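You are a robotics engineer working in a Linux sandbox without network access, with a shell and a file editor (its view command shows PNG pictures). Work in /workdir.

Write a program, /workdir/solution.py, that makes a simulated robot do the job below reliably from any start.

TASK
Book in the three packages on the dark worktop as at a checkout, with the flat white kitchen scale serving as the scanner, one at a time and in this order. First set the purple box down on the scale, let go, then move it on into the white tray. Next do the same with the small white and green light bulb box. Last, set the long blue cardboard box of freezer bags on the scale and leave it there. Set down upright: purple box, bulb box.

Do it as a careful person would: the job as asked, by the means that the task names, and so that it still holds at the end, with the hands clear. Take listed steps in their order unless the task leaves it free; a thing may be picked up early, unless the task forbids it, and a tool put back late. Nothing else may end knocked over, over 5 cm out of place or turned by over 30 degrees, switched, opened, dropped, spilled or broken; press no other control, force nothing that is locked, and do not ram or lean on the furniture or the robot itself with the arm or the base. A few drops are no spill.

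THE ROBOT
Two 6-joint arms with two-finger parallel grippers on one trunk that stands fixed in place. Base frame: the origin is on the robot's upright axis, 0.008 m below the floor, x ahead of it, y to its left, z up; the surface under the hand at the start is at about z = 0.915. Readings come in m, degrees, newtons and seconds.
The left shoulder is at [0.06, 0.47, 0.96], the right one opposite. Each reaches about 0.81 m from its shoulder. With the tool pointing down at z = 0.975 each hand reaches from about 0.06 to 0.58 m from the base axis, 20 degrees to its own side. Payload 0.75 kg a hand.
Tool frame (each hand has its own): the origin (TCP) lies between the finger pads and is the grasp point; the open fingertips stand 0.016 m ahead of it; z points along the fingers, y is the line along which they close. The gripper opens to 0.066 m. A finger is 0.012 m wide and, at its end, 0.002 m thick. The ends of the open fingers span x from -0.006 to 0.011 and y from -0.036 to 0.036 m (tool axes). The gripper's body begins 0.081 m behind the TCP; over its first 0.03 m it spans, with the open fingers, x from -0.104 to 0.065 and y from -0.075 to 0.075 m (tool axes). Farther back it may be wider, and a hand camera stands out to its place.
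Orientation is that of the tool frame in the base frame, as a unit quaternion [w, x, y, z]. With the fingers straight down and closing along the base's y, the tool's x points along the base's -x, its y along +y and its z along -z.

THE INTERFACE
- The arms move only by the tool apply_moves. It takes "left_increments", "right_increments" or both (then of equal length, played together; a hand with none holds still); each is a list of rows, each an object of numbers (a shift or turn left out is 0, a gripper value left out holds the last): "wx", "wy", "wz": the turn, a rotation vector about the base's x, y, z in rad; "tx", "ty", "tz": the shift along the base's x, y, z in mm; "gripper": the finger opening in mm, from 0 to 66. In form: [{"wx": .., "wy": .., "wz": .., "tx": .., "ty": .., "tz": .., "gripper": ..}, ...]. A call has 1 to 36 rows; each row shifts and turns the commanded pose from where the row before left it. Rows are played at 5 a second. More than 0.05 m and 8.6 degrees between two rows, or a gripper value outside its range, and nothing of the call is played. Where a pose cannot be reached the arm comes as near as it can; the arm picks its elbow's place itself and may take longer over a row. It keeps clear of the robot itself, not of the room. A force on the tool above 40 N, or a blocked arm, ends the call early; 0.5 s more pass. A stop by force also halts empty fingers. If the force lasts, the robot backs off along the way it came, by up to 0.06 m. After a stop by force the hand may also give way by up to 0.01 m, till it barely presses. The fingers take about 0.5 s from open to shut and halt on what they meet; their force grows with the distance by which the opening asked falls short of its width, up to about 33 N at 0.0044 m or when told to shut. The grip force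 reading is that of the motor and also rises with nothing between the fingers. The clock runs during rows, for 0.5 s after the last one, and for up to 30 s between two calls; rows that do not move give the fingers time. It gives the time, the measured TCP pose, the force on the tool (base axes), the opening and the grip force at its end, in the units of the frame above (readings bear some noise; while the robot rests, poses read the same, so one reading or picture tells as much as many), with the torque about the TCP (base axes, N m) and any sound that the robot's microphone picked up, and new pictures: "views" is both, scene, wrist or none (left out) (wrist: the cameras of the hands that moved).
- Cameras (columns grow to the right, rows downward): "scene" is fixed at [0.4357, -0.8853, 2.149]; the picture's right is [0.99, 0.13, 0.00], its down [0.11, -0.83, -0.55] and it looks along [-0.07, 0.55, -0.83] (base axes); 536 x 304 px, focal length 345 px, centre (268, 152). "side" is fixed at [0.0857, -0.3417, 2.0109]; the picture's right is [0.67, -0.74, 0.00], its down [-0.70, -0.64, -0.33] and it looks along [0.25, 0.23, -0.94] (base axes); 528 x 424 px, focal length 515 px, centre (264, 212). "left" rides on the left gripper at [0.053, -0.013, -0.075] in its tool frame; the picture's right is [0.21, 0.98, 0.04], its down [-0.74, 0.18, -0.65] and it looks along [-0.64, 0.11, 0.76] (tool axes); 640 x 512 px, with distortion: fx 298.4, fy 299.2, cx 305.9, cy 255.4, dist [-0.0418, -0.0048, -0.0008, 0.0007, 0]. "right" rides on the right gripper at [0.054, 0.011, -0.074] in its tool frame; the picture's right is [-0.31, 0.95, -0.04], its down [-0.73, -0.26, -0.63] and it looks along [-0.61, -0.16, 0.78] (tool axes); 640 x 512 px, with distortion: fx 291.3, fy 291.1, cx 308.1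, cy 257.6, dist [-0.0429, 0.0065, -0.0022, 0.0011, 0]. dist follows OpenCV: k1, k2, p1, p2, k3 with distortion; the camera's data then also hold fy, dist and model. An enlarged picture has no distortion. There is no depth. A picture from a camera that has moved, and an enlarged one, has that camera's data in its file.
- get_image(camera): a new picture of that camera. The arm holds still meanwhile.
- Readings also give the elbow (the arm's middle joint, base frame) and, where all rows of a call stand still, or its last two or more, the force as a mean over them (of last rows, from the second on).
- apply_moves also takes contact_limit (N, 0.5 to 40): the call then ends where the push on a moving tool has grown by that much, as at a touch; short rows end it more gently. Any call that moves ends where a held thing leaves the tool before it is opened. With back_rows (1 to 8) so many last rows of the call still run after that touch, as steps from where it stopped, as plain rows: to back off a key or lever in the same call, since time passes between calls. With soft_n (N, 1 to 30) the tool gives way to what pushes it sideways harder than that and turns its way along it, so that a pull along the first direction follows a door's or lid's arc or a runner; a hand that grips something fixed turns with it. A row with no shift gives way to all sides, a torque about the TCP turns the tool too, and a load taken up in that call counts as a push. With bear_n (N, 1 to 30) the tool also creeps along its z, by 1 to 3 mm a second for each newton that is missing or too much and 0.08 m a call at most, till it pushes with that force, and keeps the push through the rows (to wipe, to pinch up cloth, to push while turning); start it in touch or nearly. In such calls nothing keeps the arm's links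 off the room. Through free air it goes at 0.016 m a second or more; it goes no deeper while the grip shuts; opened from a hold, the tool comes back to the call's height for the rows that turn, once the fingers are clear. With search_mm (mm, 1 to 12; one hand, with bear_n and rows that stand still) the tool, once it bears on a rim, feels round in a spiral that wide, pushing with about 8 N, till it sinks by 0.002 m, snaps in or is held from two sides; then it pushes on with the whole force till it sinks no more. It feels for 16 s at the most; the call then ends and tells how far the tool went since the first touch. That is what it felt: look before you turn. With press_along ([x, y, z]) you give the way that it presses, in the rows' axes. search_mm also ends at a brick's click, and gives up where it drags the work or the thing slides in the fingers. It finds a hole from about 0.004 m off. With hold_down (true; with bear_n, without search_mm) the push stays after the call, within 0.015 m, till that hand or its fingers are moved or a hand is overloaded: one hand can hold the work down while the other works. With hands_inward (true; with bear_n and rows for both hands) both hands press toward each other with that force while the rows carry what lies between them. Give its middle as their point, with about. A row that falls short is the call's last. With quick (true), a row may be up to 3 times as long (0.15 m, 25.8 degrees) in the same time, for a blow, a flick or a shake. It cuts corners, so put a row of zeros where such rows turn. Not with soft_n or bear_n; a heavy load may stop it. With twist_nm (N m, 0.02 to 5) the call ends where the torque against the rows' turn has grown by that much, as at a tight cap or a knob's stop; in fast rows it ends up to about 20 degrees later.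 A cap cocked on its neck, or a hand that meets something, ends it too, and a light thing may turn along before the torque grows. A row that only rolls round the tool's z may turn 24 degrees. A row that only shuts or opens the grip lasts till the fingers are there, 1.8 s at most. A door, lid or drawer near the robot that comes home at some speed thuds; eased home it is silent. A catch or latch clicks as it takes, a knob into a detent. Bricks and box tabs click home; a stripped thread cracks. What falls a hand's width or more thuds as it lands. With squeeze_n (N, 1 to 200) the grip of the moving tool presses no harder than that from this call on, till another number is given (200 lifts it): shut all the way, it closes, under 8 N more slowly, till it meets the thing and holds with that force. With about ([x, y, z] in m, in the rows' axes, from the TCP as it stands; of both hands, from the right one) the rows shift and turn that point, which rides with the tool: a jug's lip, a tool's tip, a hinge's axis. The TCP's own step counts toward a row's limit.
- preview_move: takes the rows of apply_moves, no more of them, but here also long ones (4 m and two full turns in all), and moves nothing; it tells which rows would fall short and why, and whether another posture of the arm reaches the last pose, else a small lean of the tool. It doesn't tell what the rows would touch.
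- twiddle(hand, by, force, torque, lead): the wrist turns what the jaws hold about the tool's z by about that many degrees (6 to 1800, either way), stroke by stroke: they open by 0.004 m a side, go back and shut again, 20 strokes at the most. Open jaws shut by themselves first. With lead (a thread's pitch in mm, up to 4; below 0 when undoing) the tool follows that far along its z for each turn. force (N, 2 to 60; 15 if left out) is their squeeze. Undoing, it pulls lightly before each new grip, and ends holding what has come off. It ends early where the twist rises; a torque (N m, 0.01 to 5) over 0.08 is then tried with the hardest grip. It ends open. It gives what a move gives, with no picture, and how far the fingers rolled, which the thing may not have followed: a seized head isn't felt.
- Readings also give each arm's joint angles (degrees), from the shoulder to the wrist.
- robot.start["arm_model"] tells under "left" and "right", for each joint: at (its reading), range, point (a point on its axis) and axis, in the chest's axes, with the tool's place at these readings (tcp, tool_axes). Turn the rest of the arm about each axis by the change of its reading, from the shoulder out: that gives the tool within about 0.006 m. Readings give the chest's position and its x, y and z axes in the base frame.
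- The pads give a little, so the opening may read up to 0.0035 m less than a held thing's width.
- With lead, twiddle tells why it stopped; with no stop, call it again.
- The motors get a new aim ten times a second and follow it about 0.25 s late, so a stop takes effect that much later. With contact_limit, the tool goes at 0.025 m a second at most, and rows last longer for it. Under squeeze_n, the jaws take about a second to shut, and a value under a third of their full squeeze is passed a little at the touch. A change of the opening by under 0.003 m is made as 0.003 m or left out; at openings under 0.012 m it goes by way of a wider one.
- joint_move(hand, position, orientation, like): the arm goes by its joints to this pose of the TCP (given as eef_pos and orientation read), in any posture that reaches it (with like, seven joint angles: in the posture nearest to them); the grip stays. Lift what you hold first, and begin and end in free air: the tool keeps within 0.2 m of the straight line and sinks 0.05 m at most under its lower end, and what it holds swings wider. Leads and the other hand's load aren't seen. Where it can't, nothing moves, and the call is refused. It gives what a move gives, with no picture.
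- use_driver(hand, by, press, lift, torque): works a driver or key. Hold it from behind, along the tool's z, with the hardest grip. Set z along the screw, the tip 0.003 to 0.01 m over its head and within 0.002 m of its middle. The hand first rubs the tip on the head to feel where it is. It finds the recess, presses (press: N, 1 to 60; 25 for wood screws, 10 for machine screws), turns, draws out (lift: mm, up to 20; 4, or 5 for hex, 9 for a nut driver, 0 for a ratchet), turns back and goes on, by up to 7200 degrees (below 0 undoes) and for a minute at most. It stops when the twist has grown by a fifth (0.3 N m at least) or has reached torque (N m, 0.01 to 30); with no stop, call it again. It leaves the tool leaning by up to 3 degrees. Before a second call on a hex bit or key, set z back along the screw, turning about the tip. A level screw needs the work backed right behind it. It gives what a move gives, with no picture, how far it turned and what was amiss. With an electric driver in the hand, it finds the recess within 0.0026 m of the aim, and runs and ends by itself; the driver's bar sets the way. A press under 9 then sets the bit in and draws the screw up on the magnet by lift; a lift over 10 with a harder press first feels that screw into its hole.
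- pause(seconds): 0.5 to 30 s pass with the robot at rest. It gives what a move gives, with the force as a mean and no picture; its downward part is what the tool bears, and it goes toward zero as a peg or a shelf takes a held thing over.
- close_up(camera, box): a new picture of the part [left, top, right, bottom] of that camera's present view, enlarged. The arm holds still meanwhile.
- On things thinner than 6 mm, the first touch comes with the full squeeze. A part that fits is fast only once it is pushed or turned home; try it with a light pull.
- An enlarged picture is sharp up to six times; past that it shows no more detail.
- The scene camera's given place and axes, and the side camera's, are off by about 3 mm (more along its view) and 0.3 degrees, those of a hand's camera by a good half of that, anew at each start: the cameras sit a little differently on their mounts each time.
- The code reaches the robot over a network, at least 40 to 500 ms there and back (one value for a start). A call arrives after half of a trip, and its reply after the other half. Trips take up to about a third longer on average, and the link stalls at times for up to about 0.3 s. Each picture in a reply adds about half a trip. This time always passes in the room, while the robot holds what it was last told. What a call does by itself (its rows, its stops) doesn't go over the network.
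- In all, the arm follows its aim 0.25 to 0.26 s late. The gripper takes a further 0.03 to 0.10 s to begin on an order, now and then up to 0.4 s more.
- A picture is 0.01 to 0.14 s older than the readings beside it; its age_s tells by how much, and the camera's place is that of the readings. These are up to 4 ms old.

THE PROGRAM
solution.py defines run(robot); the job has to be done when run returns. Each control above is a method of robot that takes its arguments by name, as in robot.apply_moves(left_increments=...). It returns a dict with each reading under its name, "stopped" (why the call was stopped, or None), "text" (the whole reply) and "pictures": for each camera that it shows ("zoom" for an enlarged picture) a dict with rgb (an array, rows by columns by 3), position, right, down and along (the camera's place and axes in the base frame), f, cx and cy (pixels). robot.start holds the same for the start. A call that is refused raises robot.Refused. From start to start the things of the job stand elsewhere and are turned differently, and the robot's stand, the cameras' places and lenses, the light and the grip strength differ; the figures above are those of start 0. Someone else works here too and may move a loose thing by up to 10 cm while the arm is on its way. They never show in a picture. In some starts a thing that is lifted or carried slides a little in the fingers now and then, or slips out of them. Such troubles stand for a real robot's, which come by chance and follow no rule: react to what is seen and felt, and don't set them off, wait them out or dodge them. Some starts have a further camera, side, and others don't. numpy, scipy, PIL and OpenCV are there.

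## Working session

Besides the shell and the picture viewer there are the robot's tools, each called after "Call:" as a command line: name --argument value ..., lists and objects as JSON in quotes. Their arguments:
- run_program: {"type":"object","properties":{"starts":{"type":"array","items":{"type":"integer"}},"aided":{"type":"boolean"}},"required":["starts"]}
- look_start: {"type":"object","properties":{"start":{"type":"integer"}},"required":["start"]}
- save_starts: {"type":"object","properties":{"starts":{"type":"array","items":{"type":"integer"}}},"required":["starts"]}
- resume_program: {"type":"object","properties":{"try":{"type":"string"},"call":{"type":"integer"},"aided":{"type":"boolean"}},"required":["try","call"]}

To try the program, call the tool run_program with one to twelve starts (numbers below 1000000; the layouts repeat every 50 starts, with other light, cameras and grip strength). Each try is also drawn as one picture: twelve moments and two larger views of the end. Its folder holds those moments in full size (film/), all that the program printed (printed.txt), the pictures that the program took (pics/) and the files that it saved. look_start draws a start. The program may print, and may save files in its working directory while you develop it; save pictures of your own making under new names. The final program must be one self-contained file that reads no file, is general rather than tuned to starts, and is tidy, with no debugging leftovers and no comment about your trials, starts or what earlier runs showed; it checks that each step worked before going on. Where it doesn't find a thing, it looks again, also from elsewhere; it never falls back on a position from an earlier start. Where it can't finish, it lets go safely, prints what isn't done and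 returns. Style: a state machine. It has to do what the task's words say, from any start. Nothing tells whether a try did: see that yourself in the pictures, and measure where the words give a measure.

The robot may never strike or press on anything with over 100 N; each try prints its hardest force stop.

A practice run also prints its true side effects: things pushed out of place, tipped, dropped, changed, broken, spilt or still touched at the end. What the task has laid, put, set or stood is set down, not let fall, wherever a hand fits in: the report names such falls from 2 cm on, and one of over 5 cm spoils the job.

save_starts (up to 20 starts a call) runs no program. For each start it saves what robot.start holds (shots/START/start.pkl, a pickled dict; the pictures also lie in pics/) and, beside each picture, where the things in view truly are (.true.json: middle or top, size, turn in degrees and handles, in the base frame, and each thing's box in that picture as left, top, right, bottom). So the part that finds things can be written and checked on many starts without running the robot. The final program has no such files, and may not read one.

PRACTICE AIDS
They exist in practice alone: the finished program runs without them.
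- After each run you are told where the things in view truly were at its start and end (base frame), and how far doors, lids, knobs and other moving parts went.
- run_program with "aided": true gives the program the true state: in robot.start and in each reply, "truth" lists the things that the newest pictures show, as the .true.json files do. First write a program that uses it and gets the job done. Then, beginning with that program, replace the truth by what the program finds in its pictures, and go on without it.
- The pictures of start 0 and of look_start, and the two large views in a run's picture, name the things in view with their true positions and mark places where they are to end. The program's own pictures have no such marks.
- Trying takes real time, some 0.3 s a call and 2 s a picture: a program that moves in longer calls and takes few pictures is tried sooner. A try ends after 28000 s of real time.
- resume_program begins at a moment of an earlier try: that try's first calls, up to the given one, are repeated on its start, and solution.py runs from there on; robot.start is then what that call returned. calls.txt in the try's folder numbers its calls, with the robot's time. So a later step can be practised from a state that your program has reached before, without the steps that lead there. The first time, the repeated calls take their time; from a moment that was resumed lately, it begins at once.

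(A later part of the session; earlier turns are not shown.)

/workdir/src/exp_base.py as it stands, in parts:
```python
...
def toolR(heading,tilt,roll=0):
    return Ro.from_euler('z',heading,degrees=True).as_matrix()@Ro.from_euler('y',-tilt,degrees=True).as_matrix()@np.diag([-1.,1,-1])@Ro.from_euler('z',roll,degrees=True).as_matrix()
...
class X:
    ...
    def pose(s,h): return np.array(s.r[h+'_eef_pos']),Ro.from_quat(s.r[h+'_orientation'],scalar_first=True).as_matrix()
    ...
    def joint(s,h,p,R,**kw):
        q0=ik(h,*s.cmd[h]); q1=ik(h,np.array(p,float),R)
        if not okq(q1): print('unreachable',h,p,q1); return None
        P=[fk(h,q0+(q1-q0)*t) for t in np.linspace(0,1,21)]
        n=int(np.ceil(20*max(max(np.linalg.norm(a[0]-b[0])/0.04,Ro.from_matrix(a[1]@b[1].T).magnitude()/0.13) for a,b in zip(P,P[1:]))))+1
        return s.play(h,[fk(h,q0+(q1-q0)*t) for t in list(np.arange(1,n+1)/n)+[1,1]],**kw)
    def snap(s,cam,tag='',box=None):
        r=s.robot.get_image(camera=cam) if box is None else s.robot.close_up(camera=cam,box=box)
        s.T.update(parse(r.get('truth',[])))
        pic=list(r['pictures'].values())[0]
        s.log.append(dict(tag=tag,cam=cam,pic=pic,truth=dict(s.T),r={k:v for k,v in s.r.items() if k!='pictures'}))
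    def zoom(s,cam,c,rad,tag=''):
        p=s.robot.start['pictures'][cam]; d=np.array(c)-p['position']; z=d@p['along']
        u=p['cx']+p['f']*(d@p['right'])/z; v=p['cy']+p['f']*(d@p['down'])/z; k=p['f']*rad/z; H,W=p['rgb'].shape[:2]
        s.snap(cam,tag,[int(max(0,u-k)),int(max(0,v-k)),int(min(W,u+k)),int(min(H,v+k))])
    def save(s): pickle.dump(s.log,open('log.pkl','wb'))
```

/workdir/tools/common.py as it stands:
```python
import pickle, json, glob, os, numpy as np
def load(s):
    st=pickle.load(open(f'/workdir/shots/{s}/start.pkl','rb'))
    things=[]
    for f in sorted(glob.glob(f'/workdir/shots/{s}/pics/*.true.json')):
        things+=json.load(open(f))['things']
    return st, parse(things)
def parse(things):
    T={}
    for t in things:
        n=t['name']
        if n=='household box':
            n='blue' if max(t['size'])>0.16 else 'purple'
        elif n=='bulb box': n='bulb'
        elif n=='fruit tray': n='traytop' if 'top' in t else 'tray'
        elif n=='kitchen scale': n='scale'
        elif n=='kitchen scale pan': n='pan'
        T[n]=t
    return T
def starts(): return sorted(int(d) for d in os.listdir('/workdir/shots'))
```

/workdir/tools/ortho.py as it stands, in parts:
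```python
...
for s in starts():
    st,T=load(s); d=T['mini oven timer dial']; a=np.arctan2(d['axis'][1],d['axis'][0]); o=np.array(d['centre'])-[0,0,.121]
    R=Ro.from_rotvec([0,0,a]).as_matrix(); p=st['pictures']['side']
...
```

View /workdir/v/a.png

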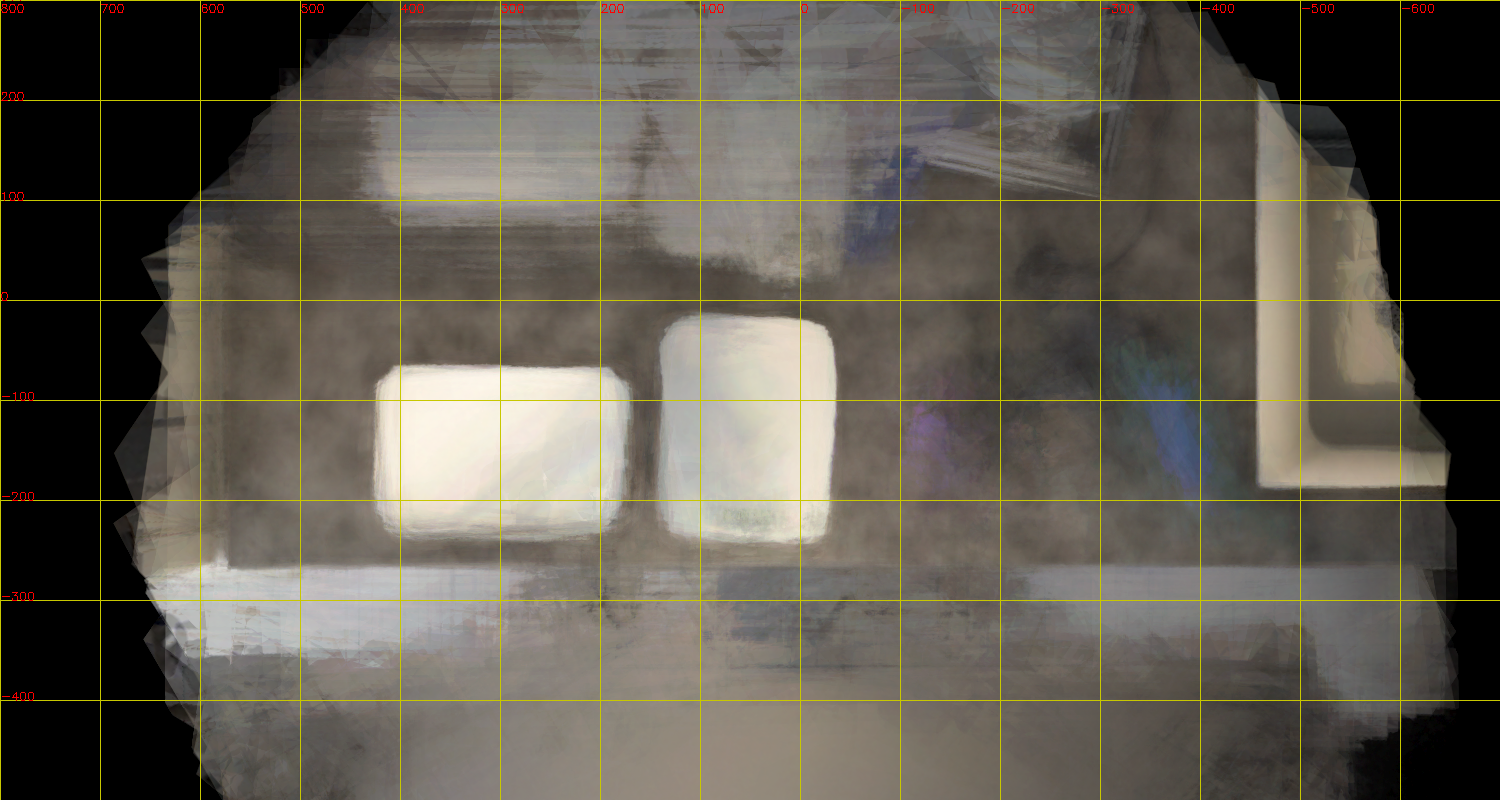

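View /workdir/v/b.png

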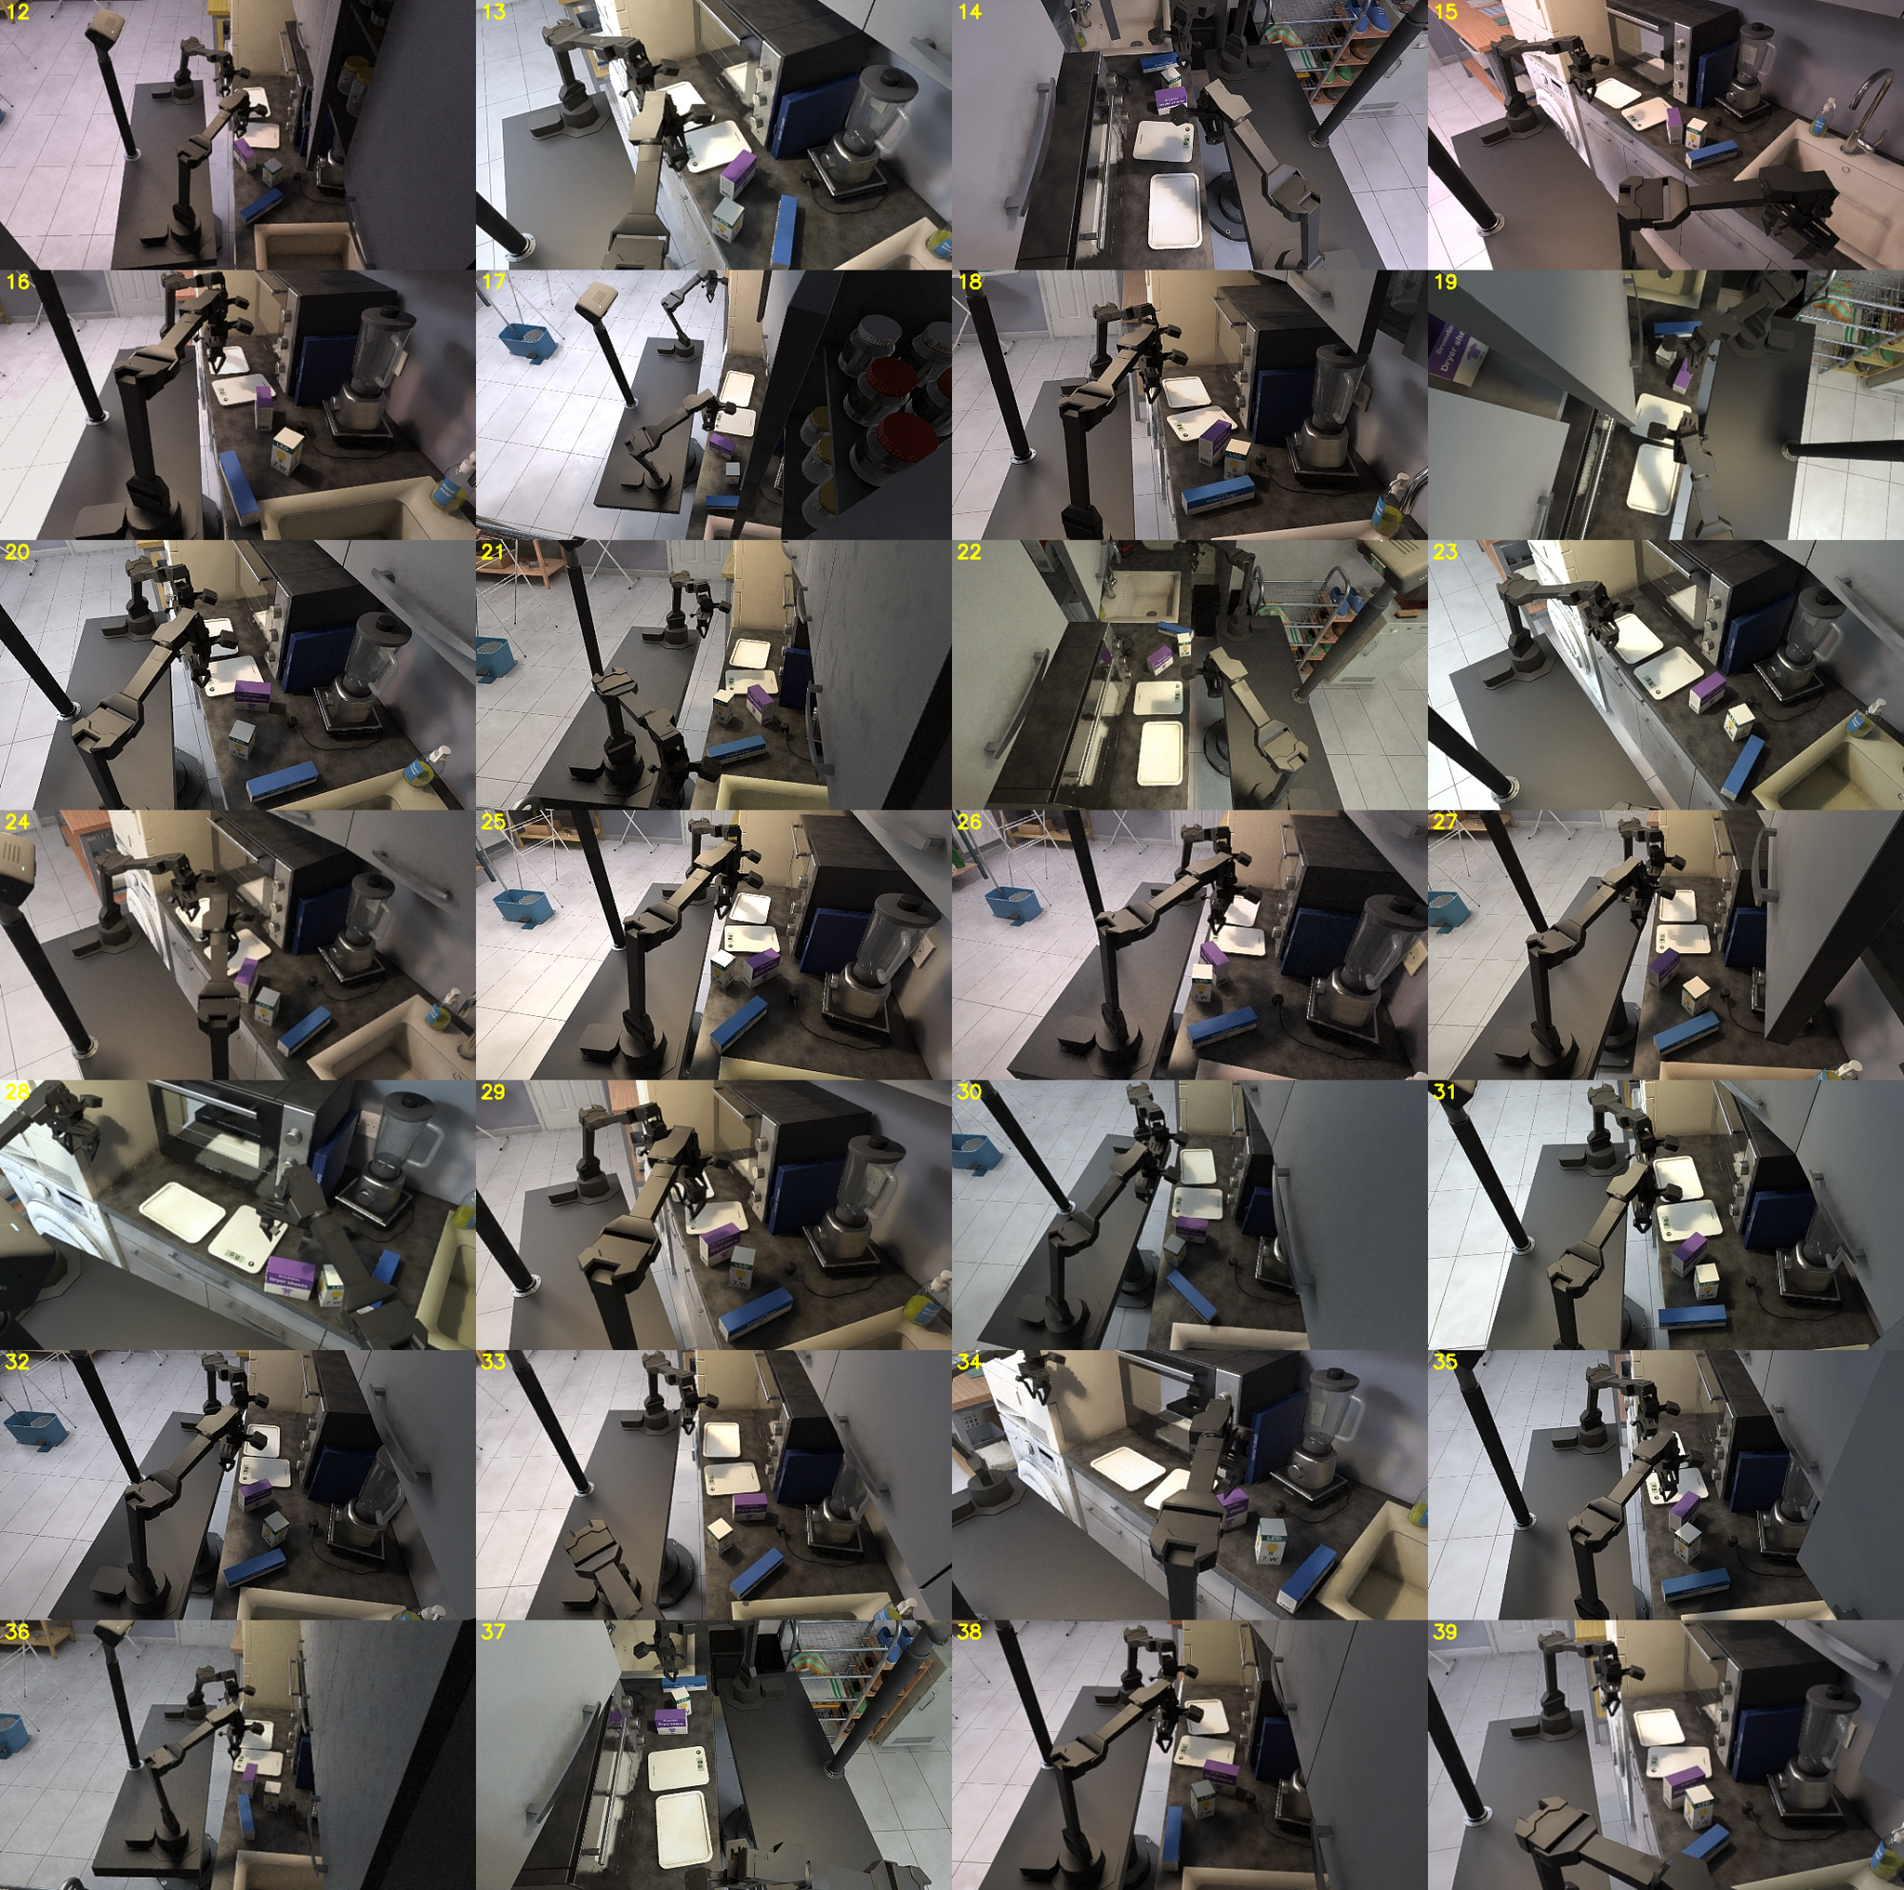

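```bash
cd /workdir; cat > src/p0.py <<'E'
import numpy as np
from scipy.spatial.transform import Rotation
DEG=np.pi/180
def shift(x=0.,y=0.,z=0.):
    x,y,z=np.broadcast_arrays(x,y,z)
    T=np.tile(np.eye(4),x.shape+(1,1)); T[...,0,3],T[...,1,3],T[...,2,3]=x,y,z
    return T
def turn(axis,a):
    a=np.asarray(a,float); T=np.tile(np.eye(4),a.shape+(1,1)); i,j=(axis+1)%3,(axis+2)%3
    T[...,i,i]=T[...,j,j]=np.cos(a); T[...,j,i]=np.sin(a); T[...,i,j]=-np.sin(a)
    return T
def apply(T,P): return P@np.swapaxes(T[...,:3,:3],-1,-2)+T[...,None,:3,3]
inv=np.linalg.inv
SH={'left':np.array([0.06,0.47,0.96]),'right':np.array([0.06,-0.47,0.96])}
L1,L2,L3=0.3058,0.30,0.1997
def ikb(h,T):
    w=T[...,:3,3]-L3*T[...,:3,2]-SH[h]; az=np.arctan2(w[...,1],w[...,0]); d=np.linalg.norm(w,axis=-1)
    bend=np.arccos(np.clip((d*d-L1*L1-L2*L2)/(2*L1*L2),-1,1)); lean=np.arccos(w[...,2]/d)-np.arctan2(L2*np.sin(bend),L1+L2*np.cos(bend))
    M=turn(1,-lean-bend)@turn(2,-az)@T
    return np.stack([az,lean,bend,np.arctan2(M[...,1,2],M[...,0,2]),np.arccos(np.clip(M[...,2,2],-1,1)),np.arctan2(M[...,2,1],-M[...,2,0])],-1)
FING=[(0,.034,.012,.004),(0,.037,-.002,.007),(.007,.043,-.022,.011),(-.007,.043,-.022,.011),(.016,.049,-.044,.013),(-.016,.049,-.044,.013),(0,.058,-.082,.022),(0,.025,-.082,.022)]
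def balls(h):
    s=1 if h=='right' else -1
    return np.array(FING+[(x,-y,z,r) for x,y,z,r in FING]+[(0,0,-.082,.022),(-.012,0,-.11,.032),(.052,s*.013,-.08,.014),(-.088,0,-.112,.032),(0,0,-.15,.038),(0,0,-.2,.042)])
def boxdist(P,T,size):
    q=np.abs(apply(inv(T),P))-np.array(size)/2
    return np.linalg.norm(np.maximum(q,0),axis=-1)+np.minimum(q.max(-1),0)
def soft(m,w): return np.where(m>0,np.maximum(0,1-m/w)**2,np.inf)
LO=np.array([-170,-80,22,-165,12,-165])*DEG; HI=np.array([170,75,155,165,119,165])*DEG
def strain(h,T):
    q=ikb(h,T); return soft(np.minimum(q-LO,HI-q),np.array([20,15,30,30,15,30])*DEG).sum(-1)
def clear(h,T,obs):
    B=balls(h); P=apply(T,B[:,:3]); return np.min([(boxdist(P,*o)-B[:,3]).min(-1) for o in obs],0)
SIZE=dict(purple=(.12,.05,.1),bulb=(.06,.06,.11),blue=(.2,.045,.05),scale=(.22,.17,.018),tray=(.16,.24,.014))
DEPTH=dict(purple=.028,bulb=.028,blue=.021)
def grip(n,side,tilt): return shift(z=SIZE[n][2]/2-DEPTH[n])@turn(2,side)@turn(1,np.pi-tilt)@shift(z=-.008)
def cost(h,T,obs):
    c=0
    for U in (T,T@shift(z=-.065),shift(z=.035)@T): c=np.maximum(c,strain(h,U)+2*soft(clear(h,U,obs)-.003,.025))
    return c
TILT=np.arange(0,61,5)*DEG
def tiltcost(h,n):
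    B=balls(h)[16:]; m=(boxdist(apply(grip(n,0,TILT),B[:,:3]),np.eye(4),SIZE[n])-B[:,3]).min(-1)
    return soft(m,.015)+((TILT-15*DEG)/(60*DEG))**2
def plan(n,P,obs):
    sides=np.arange(0,360,90 if n=='bulb' else 180)*DEG
    G=grip(n,sides[:,None],TILT[None])
    pick=cost('right',P[n]@G,obs)+tiltcost('right',n)
    u,v,a=[g.ravel() for g in np.meshgrid(np.arange(-.03,.011,.01),np.arange(-.03,.031,.01),np.arange(0,sides[1]/DEG,10)*DEG)]
    S=P['scale']@shift(.018+u,v,.009+SIZE[n][2]/2)@turn(2,a)
    btn=apply(P['scale'],np.array([[-.086,-.055,.012]]))
    sc=(u**2+v**2)/.05**2+soft(boxdist(btn,S,SIZE[n])[:,0]-.015,.02)
    place=cost('right',S[:,None,None]@G,obs)
    tot=sc[:,None]+place.min(1)+pick.min(0)
    out={}
    if n!='blue':
        if n=='purple': D=P['tray']@shift(0,np.array([.05]),-.001+.05)
        else:
            a2=np.arange(0,90,10)*DEG; D=P['tray']@shift(0,-.05,-.001+.055)@turn(2,a2)
        tc=cost('left',D[:,None,None]@G,obs); lp=cost('left',S[:,None,None]@G,obs)+tiltcost('left',n)+tc.min((0,1))
        tot=tot+lp.min((1,2))[:,None]
    i,k=np.unravel_index(np.argmin(tot),tot.shape)
    out.update(cost=tot[i,k],pickcost=pick[:,k].min(),tilt=TILT[k]/DEG,pick=P[n]@G[np.argmin(pick[:,k]),k],spot=S[i],place=S[i]@G[np.argmin(place[i,:,k]),k],uv=(u[i],v[i]))
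    if n!='blue':
        j,k2=np.unravel_index(np.argmin(lp[i]),lp[i].shape); d,j2=np.unravel_index(np.argmin(tc[:,:,k2]),tc.shape[:2])
        out.update(tilt2=TILT[k2]/DEG,grip2=G[j,k2],pick2=S[i]@G[j,k2],spot2=D[d],place2=D[d]@G[j2,k2])
    return out
def poses(T):
    P={}
    for n in SIZE:
        if n in T: P[n]=shift(*T[n]['centre'])@turn(2,(T[n]['yaw']+(90 if n in('scale','tray') else 0))*DEG)
    return P
def room(T):
    d=T['mini oven timer dial']; O=shift(*(np.array(d['centre'])-[0,0,.121]))@turn(2,np.arctan2(d['axis'][1],d['axis'][0]))
    return [(O@shift(0,0,-.5),(3,3,1)),(O@shift(.49,.4,0),(1,1.02,2)),(O@shift(.58,0,0),(1,3,2)),(O@shift(.22,1.07,0),(1,1,2))]
def head(T): return round(float(np.degrees(np.arctan2(-T[0,1],T[1,1]))))
E
cat > tools/feas.py <<'E'
import sys; sys.path+=['tools','src']
from common import *; from p0 import *
import time
for s in starts():
    st,T=load(s); P=poses(T)
    if len(P)<5: continue
    line=f'{s:2d} '; t=time.time()
    for n in ('purple','bulb','blue'):
        o=plan(n,P,room(T)+[(P[m],SIZE[m]) for m in P if m!=n])
        line+=f"| {n} c{o['cost']:.1f}/{o['pickcost']:.1f} t{o['tilt']:.0f} h{head(o['pick'])}>{head(o['place'])} uv{np.round(np.array(o['uv'])*100).astype(int)} "
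        if 'spot2' in o: line+=f"t{o['tilt2']:.0f} h{head(o['pick2'])}>{head(o['place2'])} "; P[n]=o['spot2']
    print(line,round(time.time()-t,1))
E
python3 tools/feas.py
```

```text
 0 | purple c0.5/0.0 t25 h123>100 uv[-2  1] t45 h-80>-15 | bulb c0.4/0.0 t20 h84>30 uv[0 0] t50 h-60>5 | blue c0.3/0.2 t20 h25>60 uv[0 0]  3.1
 1 | purple c0.7/0.1 t20 h175>84 uv[-2 -1] t40 h-96>1 | bulb c0.2/0.1 t30 h-20>54 uv[0 0] t35 h-36>21 | blue c0.3/0.2 t20 h23>54 uv[0 0]  3.0
 2 | purple c0.4/0.2 t30 h76>76 uv[-1 -1] t20 h-104>-4 | bulb c0.2/0.1 t35 h-1>56 uv[0 0] t15 h-34>86 | blue c0.3/0.2 t30 h-4>66 uv[0 0]  3.0
 3 | purple c0.3/0.1 t30 h-43>88 uv[-2  0] t30 h-92>4 | bulb c0.1/0.1 t30 h-47>58 uv[0 0] t30 h-32>24 | blue c0.3/0.2 t25 h13>68 uv[0 0]  3.1
 4 | purple c0.3/0.1 t35 h89>94 uv[-1  0] t35 h-86>5 | bulb c0.2/0.1 t30 h-61>44 uv[0 0] t30 h-46>25 | blue c0.3/0.2 t20 h86>54 uv[0 0]  3.0
 5 | purple c2.0/0.7 t40 h81>80 uv[-3 -2] t40 h-100>-1 | bulb c0.5/0.3 t50 h120>50 uv[-1 -1] t30 h-40>19 | blue c1.2/0.5 t35 h42>60 uv[-2 -2]  3.1
 6 | purple c0.6/0.1 t35 h-20>97 uv[-2  0] t45 h-83>-2 | bulb c0.3/0.1 t30 h-25>37 uv[0 0] t45 h-53>18 | blue c0.3/0.2 t25 h9>57 uv[0 0]  3.1
 7 | purple c0.5/0.0 t25 h66>88 uv[-2  0] t45 h-92>-8 | bulb c0.3/0.0 t25 h-49>38 uv[0 0] t45 h-52>12 | blue c0.3/0.2 t20 h-31>48 uv[0 0]  3.2
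 8 | purple c0.5/0.3 t45 h5>87 uv[-1  0] t35 h-93>-3 | bulb c0.3/0.3 t45 h-1>47 uv[0 0] t30 h-43>17 | blue c0.4/0.2 t30 h-15>57 uv[ 0 -1]  3.0
 9 | purple c1.2/0.3 t15 h-173>80 uv[-2 -1] t45 h-100>-2 | bulb c0.2/0.1 t30 h6>40 uv[0 0] t35 h-50>18 | blue c0.3/0.2 t20 h8>60 uv[0 0]  3.1
10 | purple c0.4/0.3 t45 h-46>96 uv[-1  0] t35 h-84>11 | bulb c0.2/0.1 t35 h11>46 uv[-1  0] t30 h-44>31 | blue c0.3/0.2 t30 h28>56 uv[0 0]  3.2
11 | purple c0.4/0.0 t25 h1>94 uv[-2  0] t40 h-86>-10 | bulb c0.3/0.0 t25 h138>34 uv[0 0] t40 h-56>10 | blue c0.3/0.2 t20 h-8>44 uv[0 0]  3.2
12 | purple c0.5/0.1 t35 h112>89 uv[-1  0] t45 h-91>0 | bulb c0.3/0.1 t30 h-58>49 uv[0 0] t40 h-41>20 | blue c0.3/0.2 t25 h31>49 uv[0 0]  3.1
13 | purple c0.8/0.3 t45 h28>87 uv[-2 -1] t35 h-93>3 | bulb c0.4/0.3 t45 h121>47 uv[-1  0] t30 h-43>23 | blue c0.7/0.2 t30 h50>57 uv[-1 -2]  3.3
14 | purple cinf/inf t0 h5>-12 uv[-3 -3] t50 h-12>-6 | bulb c0.3/0.1 t30 h117>38 uv[-1  0] t40 h-52>14 | blue c0.3/0.2 t20 h7>48 uv[0 0]  3.2
15 | purple cinf/inf t0 h58>-5 uv[-3 -3] t40 h-5>10 | bulb c1.7/0.6 t50 h21>45 uv[-2 -3] t35 h-45>30 | blue cinf/0.4 t0 h-17>-5 uv[-3 -3]  3.4
16 | purple c0.1/0.1 t30 h82>90 uv[-1  0] t25 h-90>2 | bulb c0.1/0.1 t30 h-47>50 uv[0 0] t25 h-40>32 | blue c0.3/0.2 t20 h100>70 uv[0 0]  3.3
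18 | purple c1.6/1.2 t40 h47>94 uv[-2  0] t45 h-86>2 | bulb c0.3/0.1 t35 h-31>44 uv[0 0] t40 h-46>22 | blue c0.3/0.2 t30 h10>74 uv[0 0]  3.4
19 | purple c0.9/0.8 t25 h78>86 uv[-1  0] t30 h-94>0 | bulb c0.1/0.1 t30 h-17>46 uv[0 0] t30 h-44>20 | blue c0.3/0.2 t20 h15>56 uv[0 0]  3.4
20 | purple c0.4/0.2 t40 h-18>94 uv[-1  0] t40 h-86>0 | bulb c0.3/0.1 t35 h57>44 uv[0 0] t35 h-46>20 | blue c0.3/0.2 t25 h7>64 uv[0 0]  3.3
21 | purple cinf/inf t0 h121>6 uv[-3 -3] t60 h6>-7 | bulb c0.5/0.3 t45 h-23>46 uv[-1  0] t40 h-44>13 | blue c0.6/0.2 t30 h25>66 uv[-1 -1]  3.3
22 | purple c4.1/2.1 t40 h45>82 uv[-3 -2] t45 h-98>1 | bulb c0.6/0.4 t55 h11>42 uv[-1  0] t35 h-48>21 | blue c1.2/0.5 t35 h-22>52 uv[-1 -3]  3.3
23 | purple c0.9/0.3 t45 h3>80 uv[-2  0] t45 h-100>1 | bulb c0.4/0.3 t45 h-11>50 uv[-1  0] t35 h-40>21 | blue c0.6/0.2 t30 h21>60 uv[-1 -1]  3.2
24 | purple c1.1/0.5 t35 h40>74 uv[-2  0] t30 h-106>-1 | bulb c0.3/0.3 t45 h-58>54 uv[0 0] t25 h-36>29 | blue c0.5/0.2 t30 h9>64 uv[-1 -1]  3.1
25 | purple c0.5/0.1 t20 h38>75 uv[-2 -1] t35 h-105>-9 | bulb c0.1/0.1 t30 h-32>45 uv[0 0] t25 h-45>21 | blue c0.3/0.2 t20 h49>65 uv[0 0]  3.0
26 | purple c0.2/0.1 t35 h-54>91 uv[-1  0] t30 h-89>-8 | bulb c0.1/0.1 t30 h5>51 uv[0 0] t30 h-39>12 | blue c0.3/0.2 t20 h31>61 uv[0 0]  3.2
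27 | purple c0.4/0.2 t40 h60>89 uv[-2  0] t25 h-91>7 | bulb c0.2/0.2 t40 h-44>49 uv[0 0] t25 h-41>37 | blue c0.3/0.2 t30 h34>69 uv[0 0]  3.1
28 | purple c0.4/0.0 t25 h-78>96 uv[-1  0] t45 h-84>-10 | bulb c0.3/0.0 t20 h-62>36 uv[0 0] t45 h-54>10 | blue c0.3/0.2 t20 h-5>56 uv[0 0]  3.2
29 | purple c0.7/0.2 t40 h7>93 uv[-2  0] t45 h-87>-10 | bulb c0.3/0.1 t35 h-38>43 uv[-1  0] t40 h-47>10 | blue c0.3/0.2 t25 h4>43 uv[0 0]  3.1
30 | purple c2.0/1.1 t40 h-1>77 uv[-3 -2] t30 h-103>14 | bulb c0.5/0.3 t50 h71>57 uv[ 0 -1] t25 h-33>44 | blue c1.1/0.5 t35 h-34>67 uv[-2 -2]  3.1
31 | purple c2.2/1.5 t30 h45>78 uv[-2 -1] t40 h-102>8 | bulb c0.3/0.2 t40 h7>48 uv[0 0] t30 h-42>28 | blue c0.4/0.2 t30 h2>68 uv[0 0]  3.0
32 | purple c0.4/0.3 t45 h35>84 uv[-1  0] t20 h-96>2 | bulb c0.3/0.3 t45 h-46>54 uv[0 0] t20 h-36>-88 | blue c0.5/0.2 t30 h32>64 uv[-1 -1]  3.1
33 | purple c0.5/0.2 t40 h3>86 uv[-1  0] t45 h-94>-1 | bulb c0.3/0.1 t35 h-51>46 uv[-1  0] t35 h-44>19 | blue c0.3/0.2 t30 h40>66 uv[0 0]  3.1
34 | purple c1.2/0.1 t30 h-23>104 uv[-3  1] t50 h-76>-1 | bulb c0.6/0.0 t25 h-52>34 uv[0 1] t55 h-56>19 | blue c0.3/0.2 t20 h-2>74 uv[0 0]  3.1
35 | purple c0.5/0.2 t25 h47>82 uv[-1 -1] t30 h-98>2 | bulb c0.1/0.1 t35 h37>52 uv[0 0] t25 h-38>32 | blue c0.3/0.2 t25 h5>62 uv[0 0]  3.2
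36 | purple c0.7/0.2 t25 h78>100 uv[-2  0] t45 h-80>-6 | bulb c0.4/0.0 t25 h-12>30 uv[0 0] t50 h-60>14 | blue c0.3/0.2 t20 h-83>50 uv[0 0]  3.0
38 | purple c0.6/0.2 t35 h-16>91 uv[-1  0] t40 h-89>8 | bulb c0.3/0.1 t35 h-67>41 uv[0 0] t35 h-49>28 | blue c0.3/0.2 t25 h90>51 uv[0 0]  3.0
39 | purple c2.5/1.8 t45 h13>85 uv[-2  0] t45 h-95>-3 | bulb c0.4/0.3 t45 h6>45 uv[0 0] t40 h-45>17 | blue c0.4/0.2 t30 h29>45 uv[-1 -1]  3.2
```

```bash
cd /workdir; cat src/exp_base.py src/p0.py > solution.py; cat >> solution.py <<'E'
PARK={'left':([0.09,0.27,1.13],toolR(-80,10)),'right':([0.09,-0.27,1.13],toolR(80,10))}
def run(robot):
    x=X(robot)
    try: job(x)
    finally: x.save()
def job(x):
    def sp(T): return T[:3,3].copy(),T[:3,:3].copy()
    def rel(h,T,**kw):
        p,R=x.pose(h); cp,cR=x.cmd[h]
        return x.line(h,cp+T[:3,3]-p,T[:3,:3]@R.T@cR,**kw)
    def fixed(tag,c,rad=0.2):
        for cam in('scene','side'): x.zoom(cam,c,rad,tag)
    for h in PARK: x.joint(h,*PARK[h],tag='park')
    x.snap('scene','survey'); x.snap('side','survey')
    P=poses(x.T); R=room(x.T)
    fixed('survey',(P['scale']+P['tray'])[:3,3]/2,.25); fixed('survey',P['bulb'][:3,3],.25)
    def transfer(h,n,G,spot,sq):
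        x.snap('side','pre'); B=poses(x.T)[n]
        ref=P[n]; k=min(range(4),key=lambda k:np.abs((B@turn(2,k*np.pi/2))[:3,:3]-ref[:3,:3]).sum()); B=B@turn(2,k*np.pi/2)
        T=B@G; t=f'{n}'
        x.joint(h,*sp(shift(z=.05)@T@shift(z=-.09)),tag=t+' high'); x.snap(h,t+' high')
        rel(h,T@shift(z=-.085),tag=t+' hover',rest=1); x.snap(h,t+' hover')
        rel(h,T@shift(z=-.055),tag=t+' near',step=.01,rest=1); rel(h,T@shift(z=-.05),tag=t+' near',step=.01,rest=1); x.snap(h,t+' near')
        if n=='bulb': 
            rel(h,shift(z=.05)@T@shift(z=-.09)); x.joint(h,*PARK[h],tag='park'); return
        rel(h,T@shift(z=-.02),tag=t+' in',step=.005,rest=1); x.snap(h,t+' in')
        rel(h,T,tag=t+' at',step=.005,rest=1); x.snap(h,t+' at')
        x.line(h,*x.cmd[h],g=0,rest=3,squeeze_n=sq,tag=t+' shut'); x.snap(h,t+' shut')
        rel(h,shift(z=.05)@T,tag=t+' lift',step=.01,rest=1); x.snap(h,t+' lift'); fixed(t+' lift',T[:3,3])
        D=spot@G
        rel(h,shift(z=.03)@D,tag=t+' over',rest=1); rel(h,shift(z=.025)@D,tag=t+' over',rest=1); x.snap(h,t+' over'); fixed(t+' over',D[:3,3]); print(x.T[n])
        for i in range(9):
            r=x.line(h,x.cmd[h][0]-[0,0,.005],x.cmd[h][1],step=.003,rest=2,tag=t+' down')
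            x.snap(h,t+' down'); print('    ',r.get(h+'_mean force'),x.T[n])
        x.line(h,*x.cmd[h],g=66,rest=2,tag=t+' open'); x.snap(h,t+' open')
        p,Rr=x.cmd[h]; x.line(h,p-0.09*Rr[:,2],Rr,step=.01,tag=t+' back'); x.snap(h,t+' back'); print('spot',spot[:3,3],x.T[n])
        x.line(h,x.cmd[h][0]+[0,0,.05],Rr)
        x.joint(h,*PARK[h],tag='park'); fixed(t+' set',D[:3,3]); P[n]=spot
    for n in('bulb','purple','blue'):
        o=plan(n,P,R+[(P[m],SIZE[m]) for m in P if m!=n])
        if n=='blue': o['spot']=shift(z=0)@P[n]@turn(2,0.)
        transfer('right',n,inv(P[n])@o['pick'],o['spot'],10)
        if n=='purple': transfer('left',n,o['grip2'],o['spot2'],16)
E
```

```text
(no output)
```

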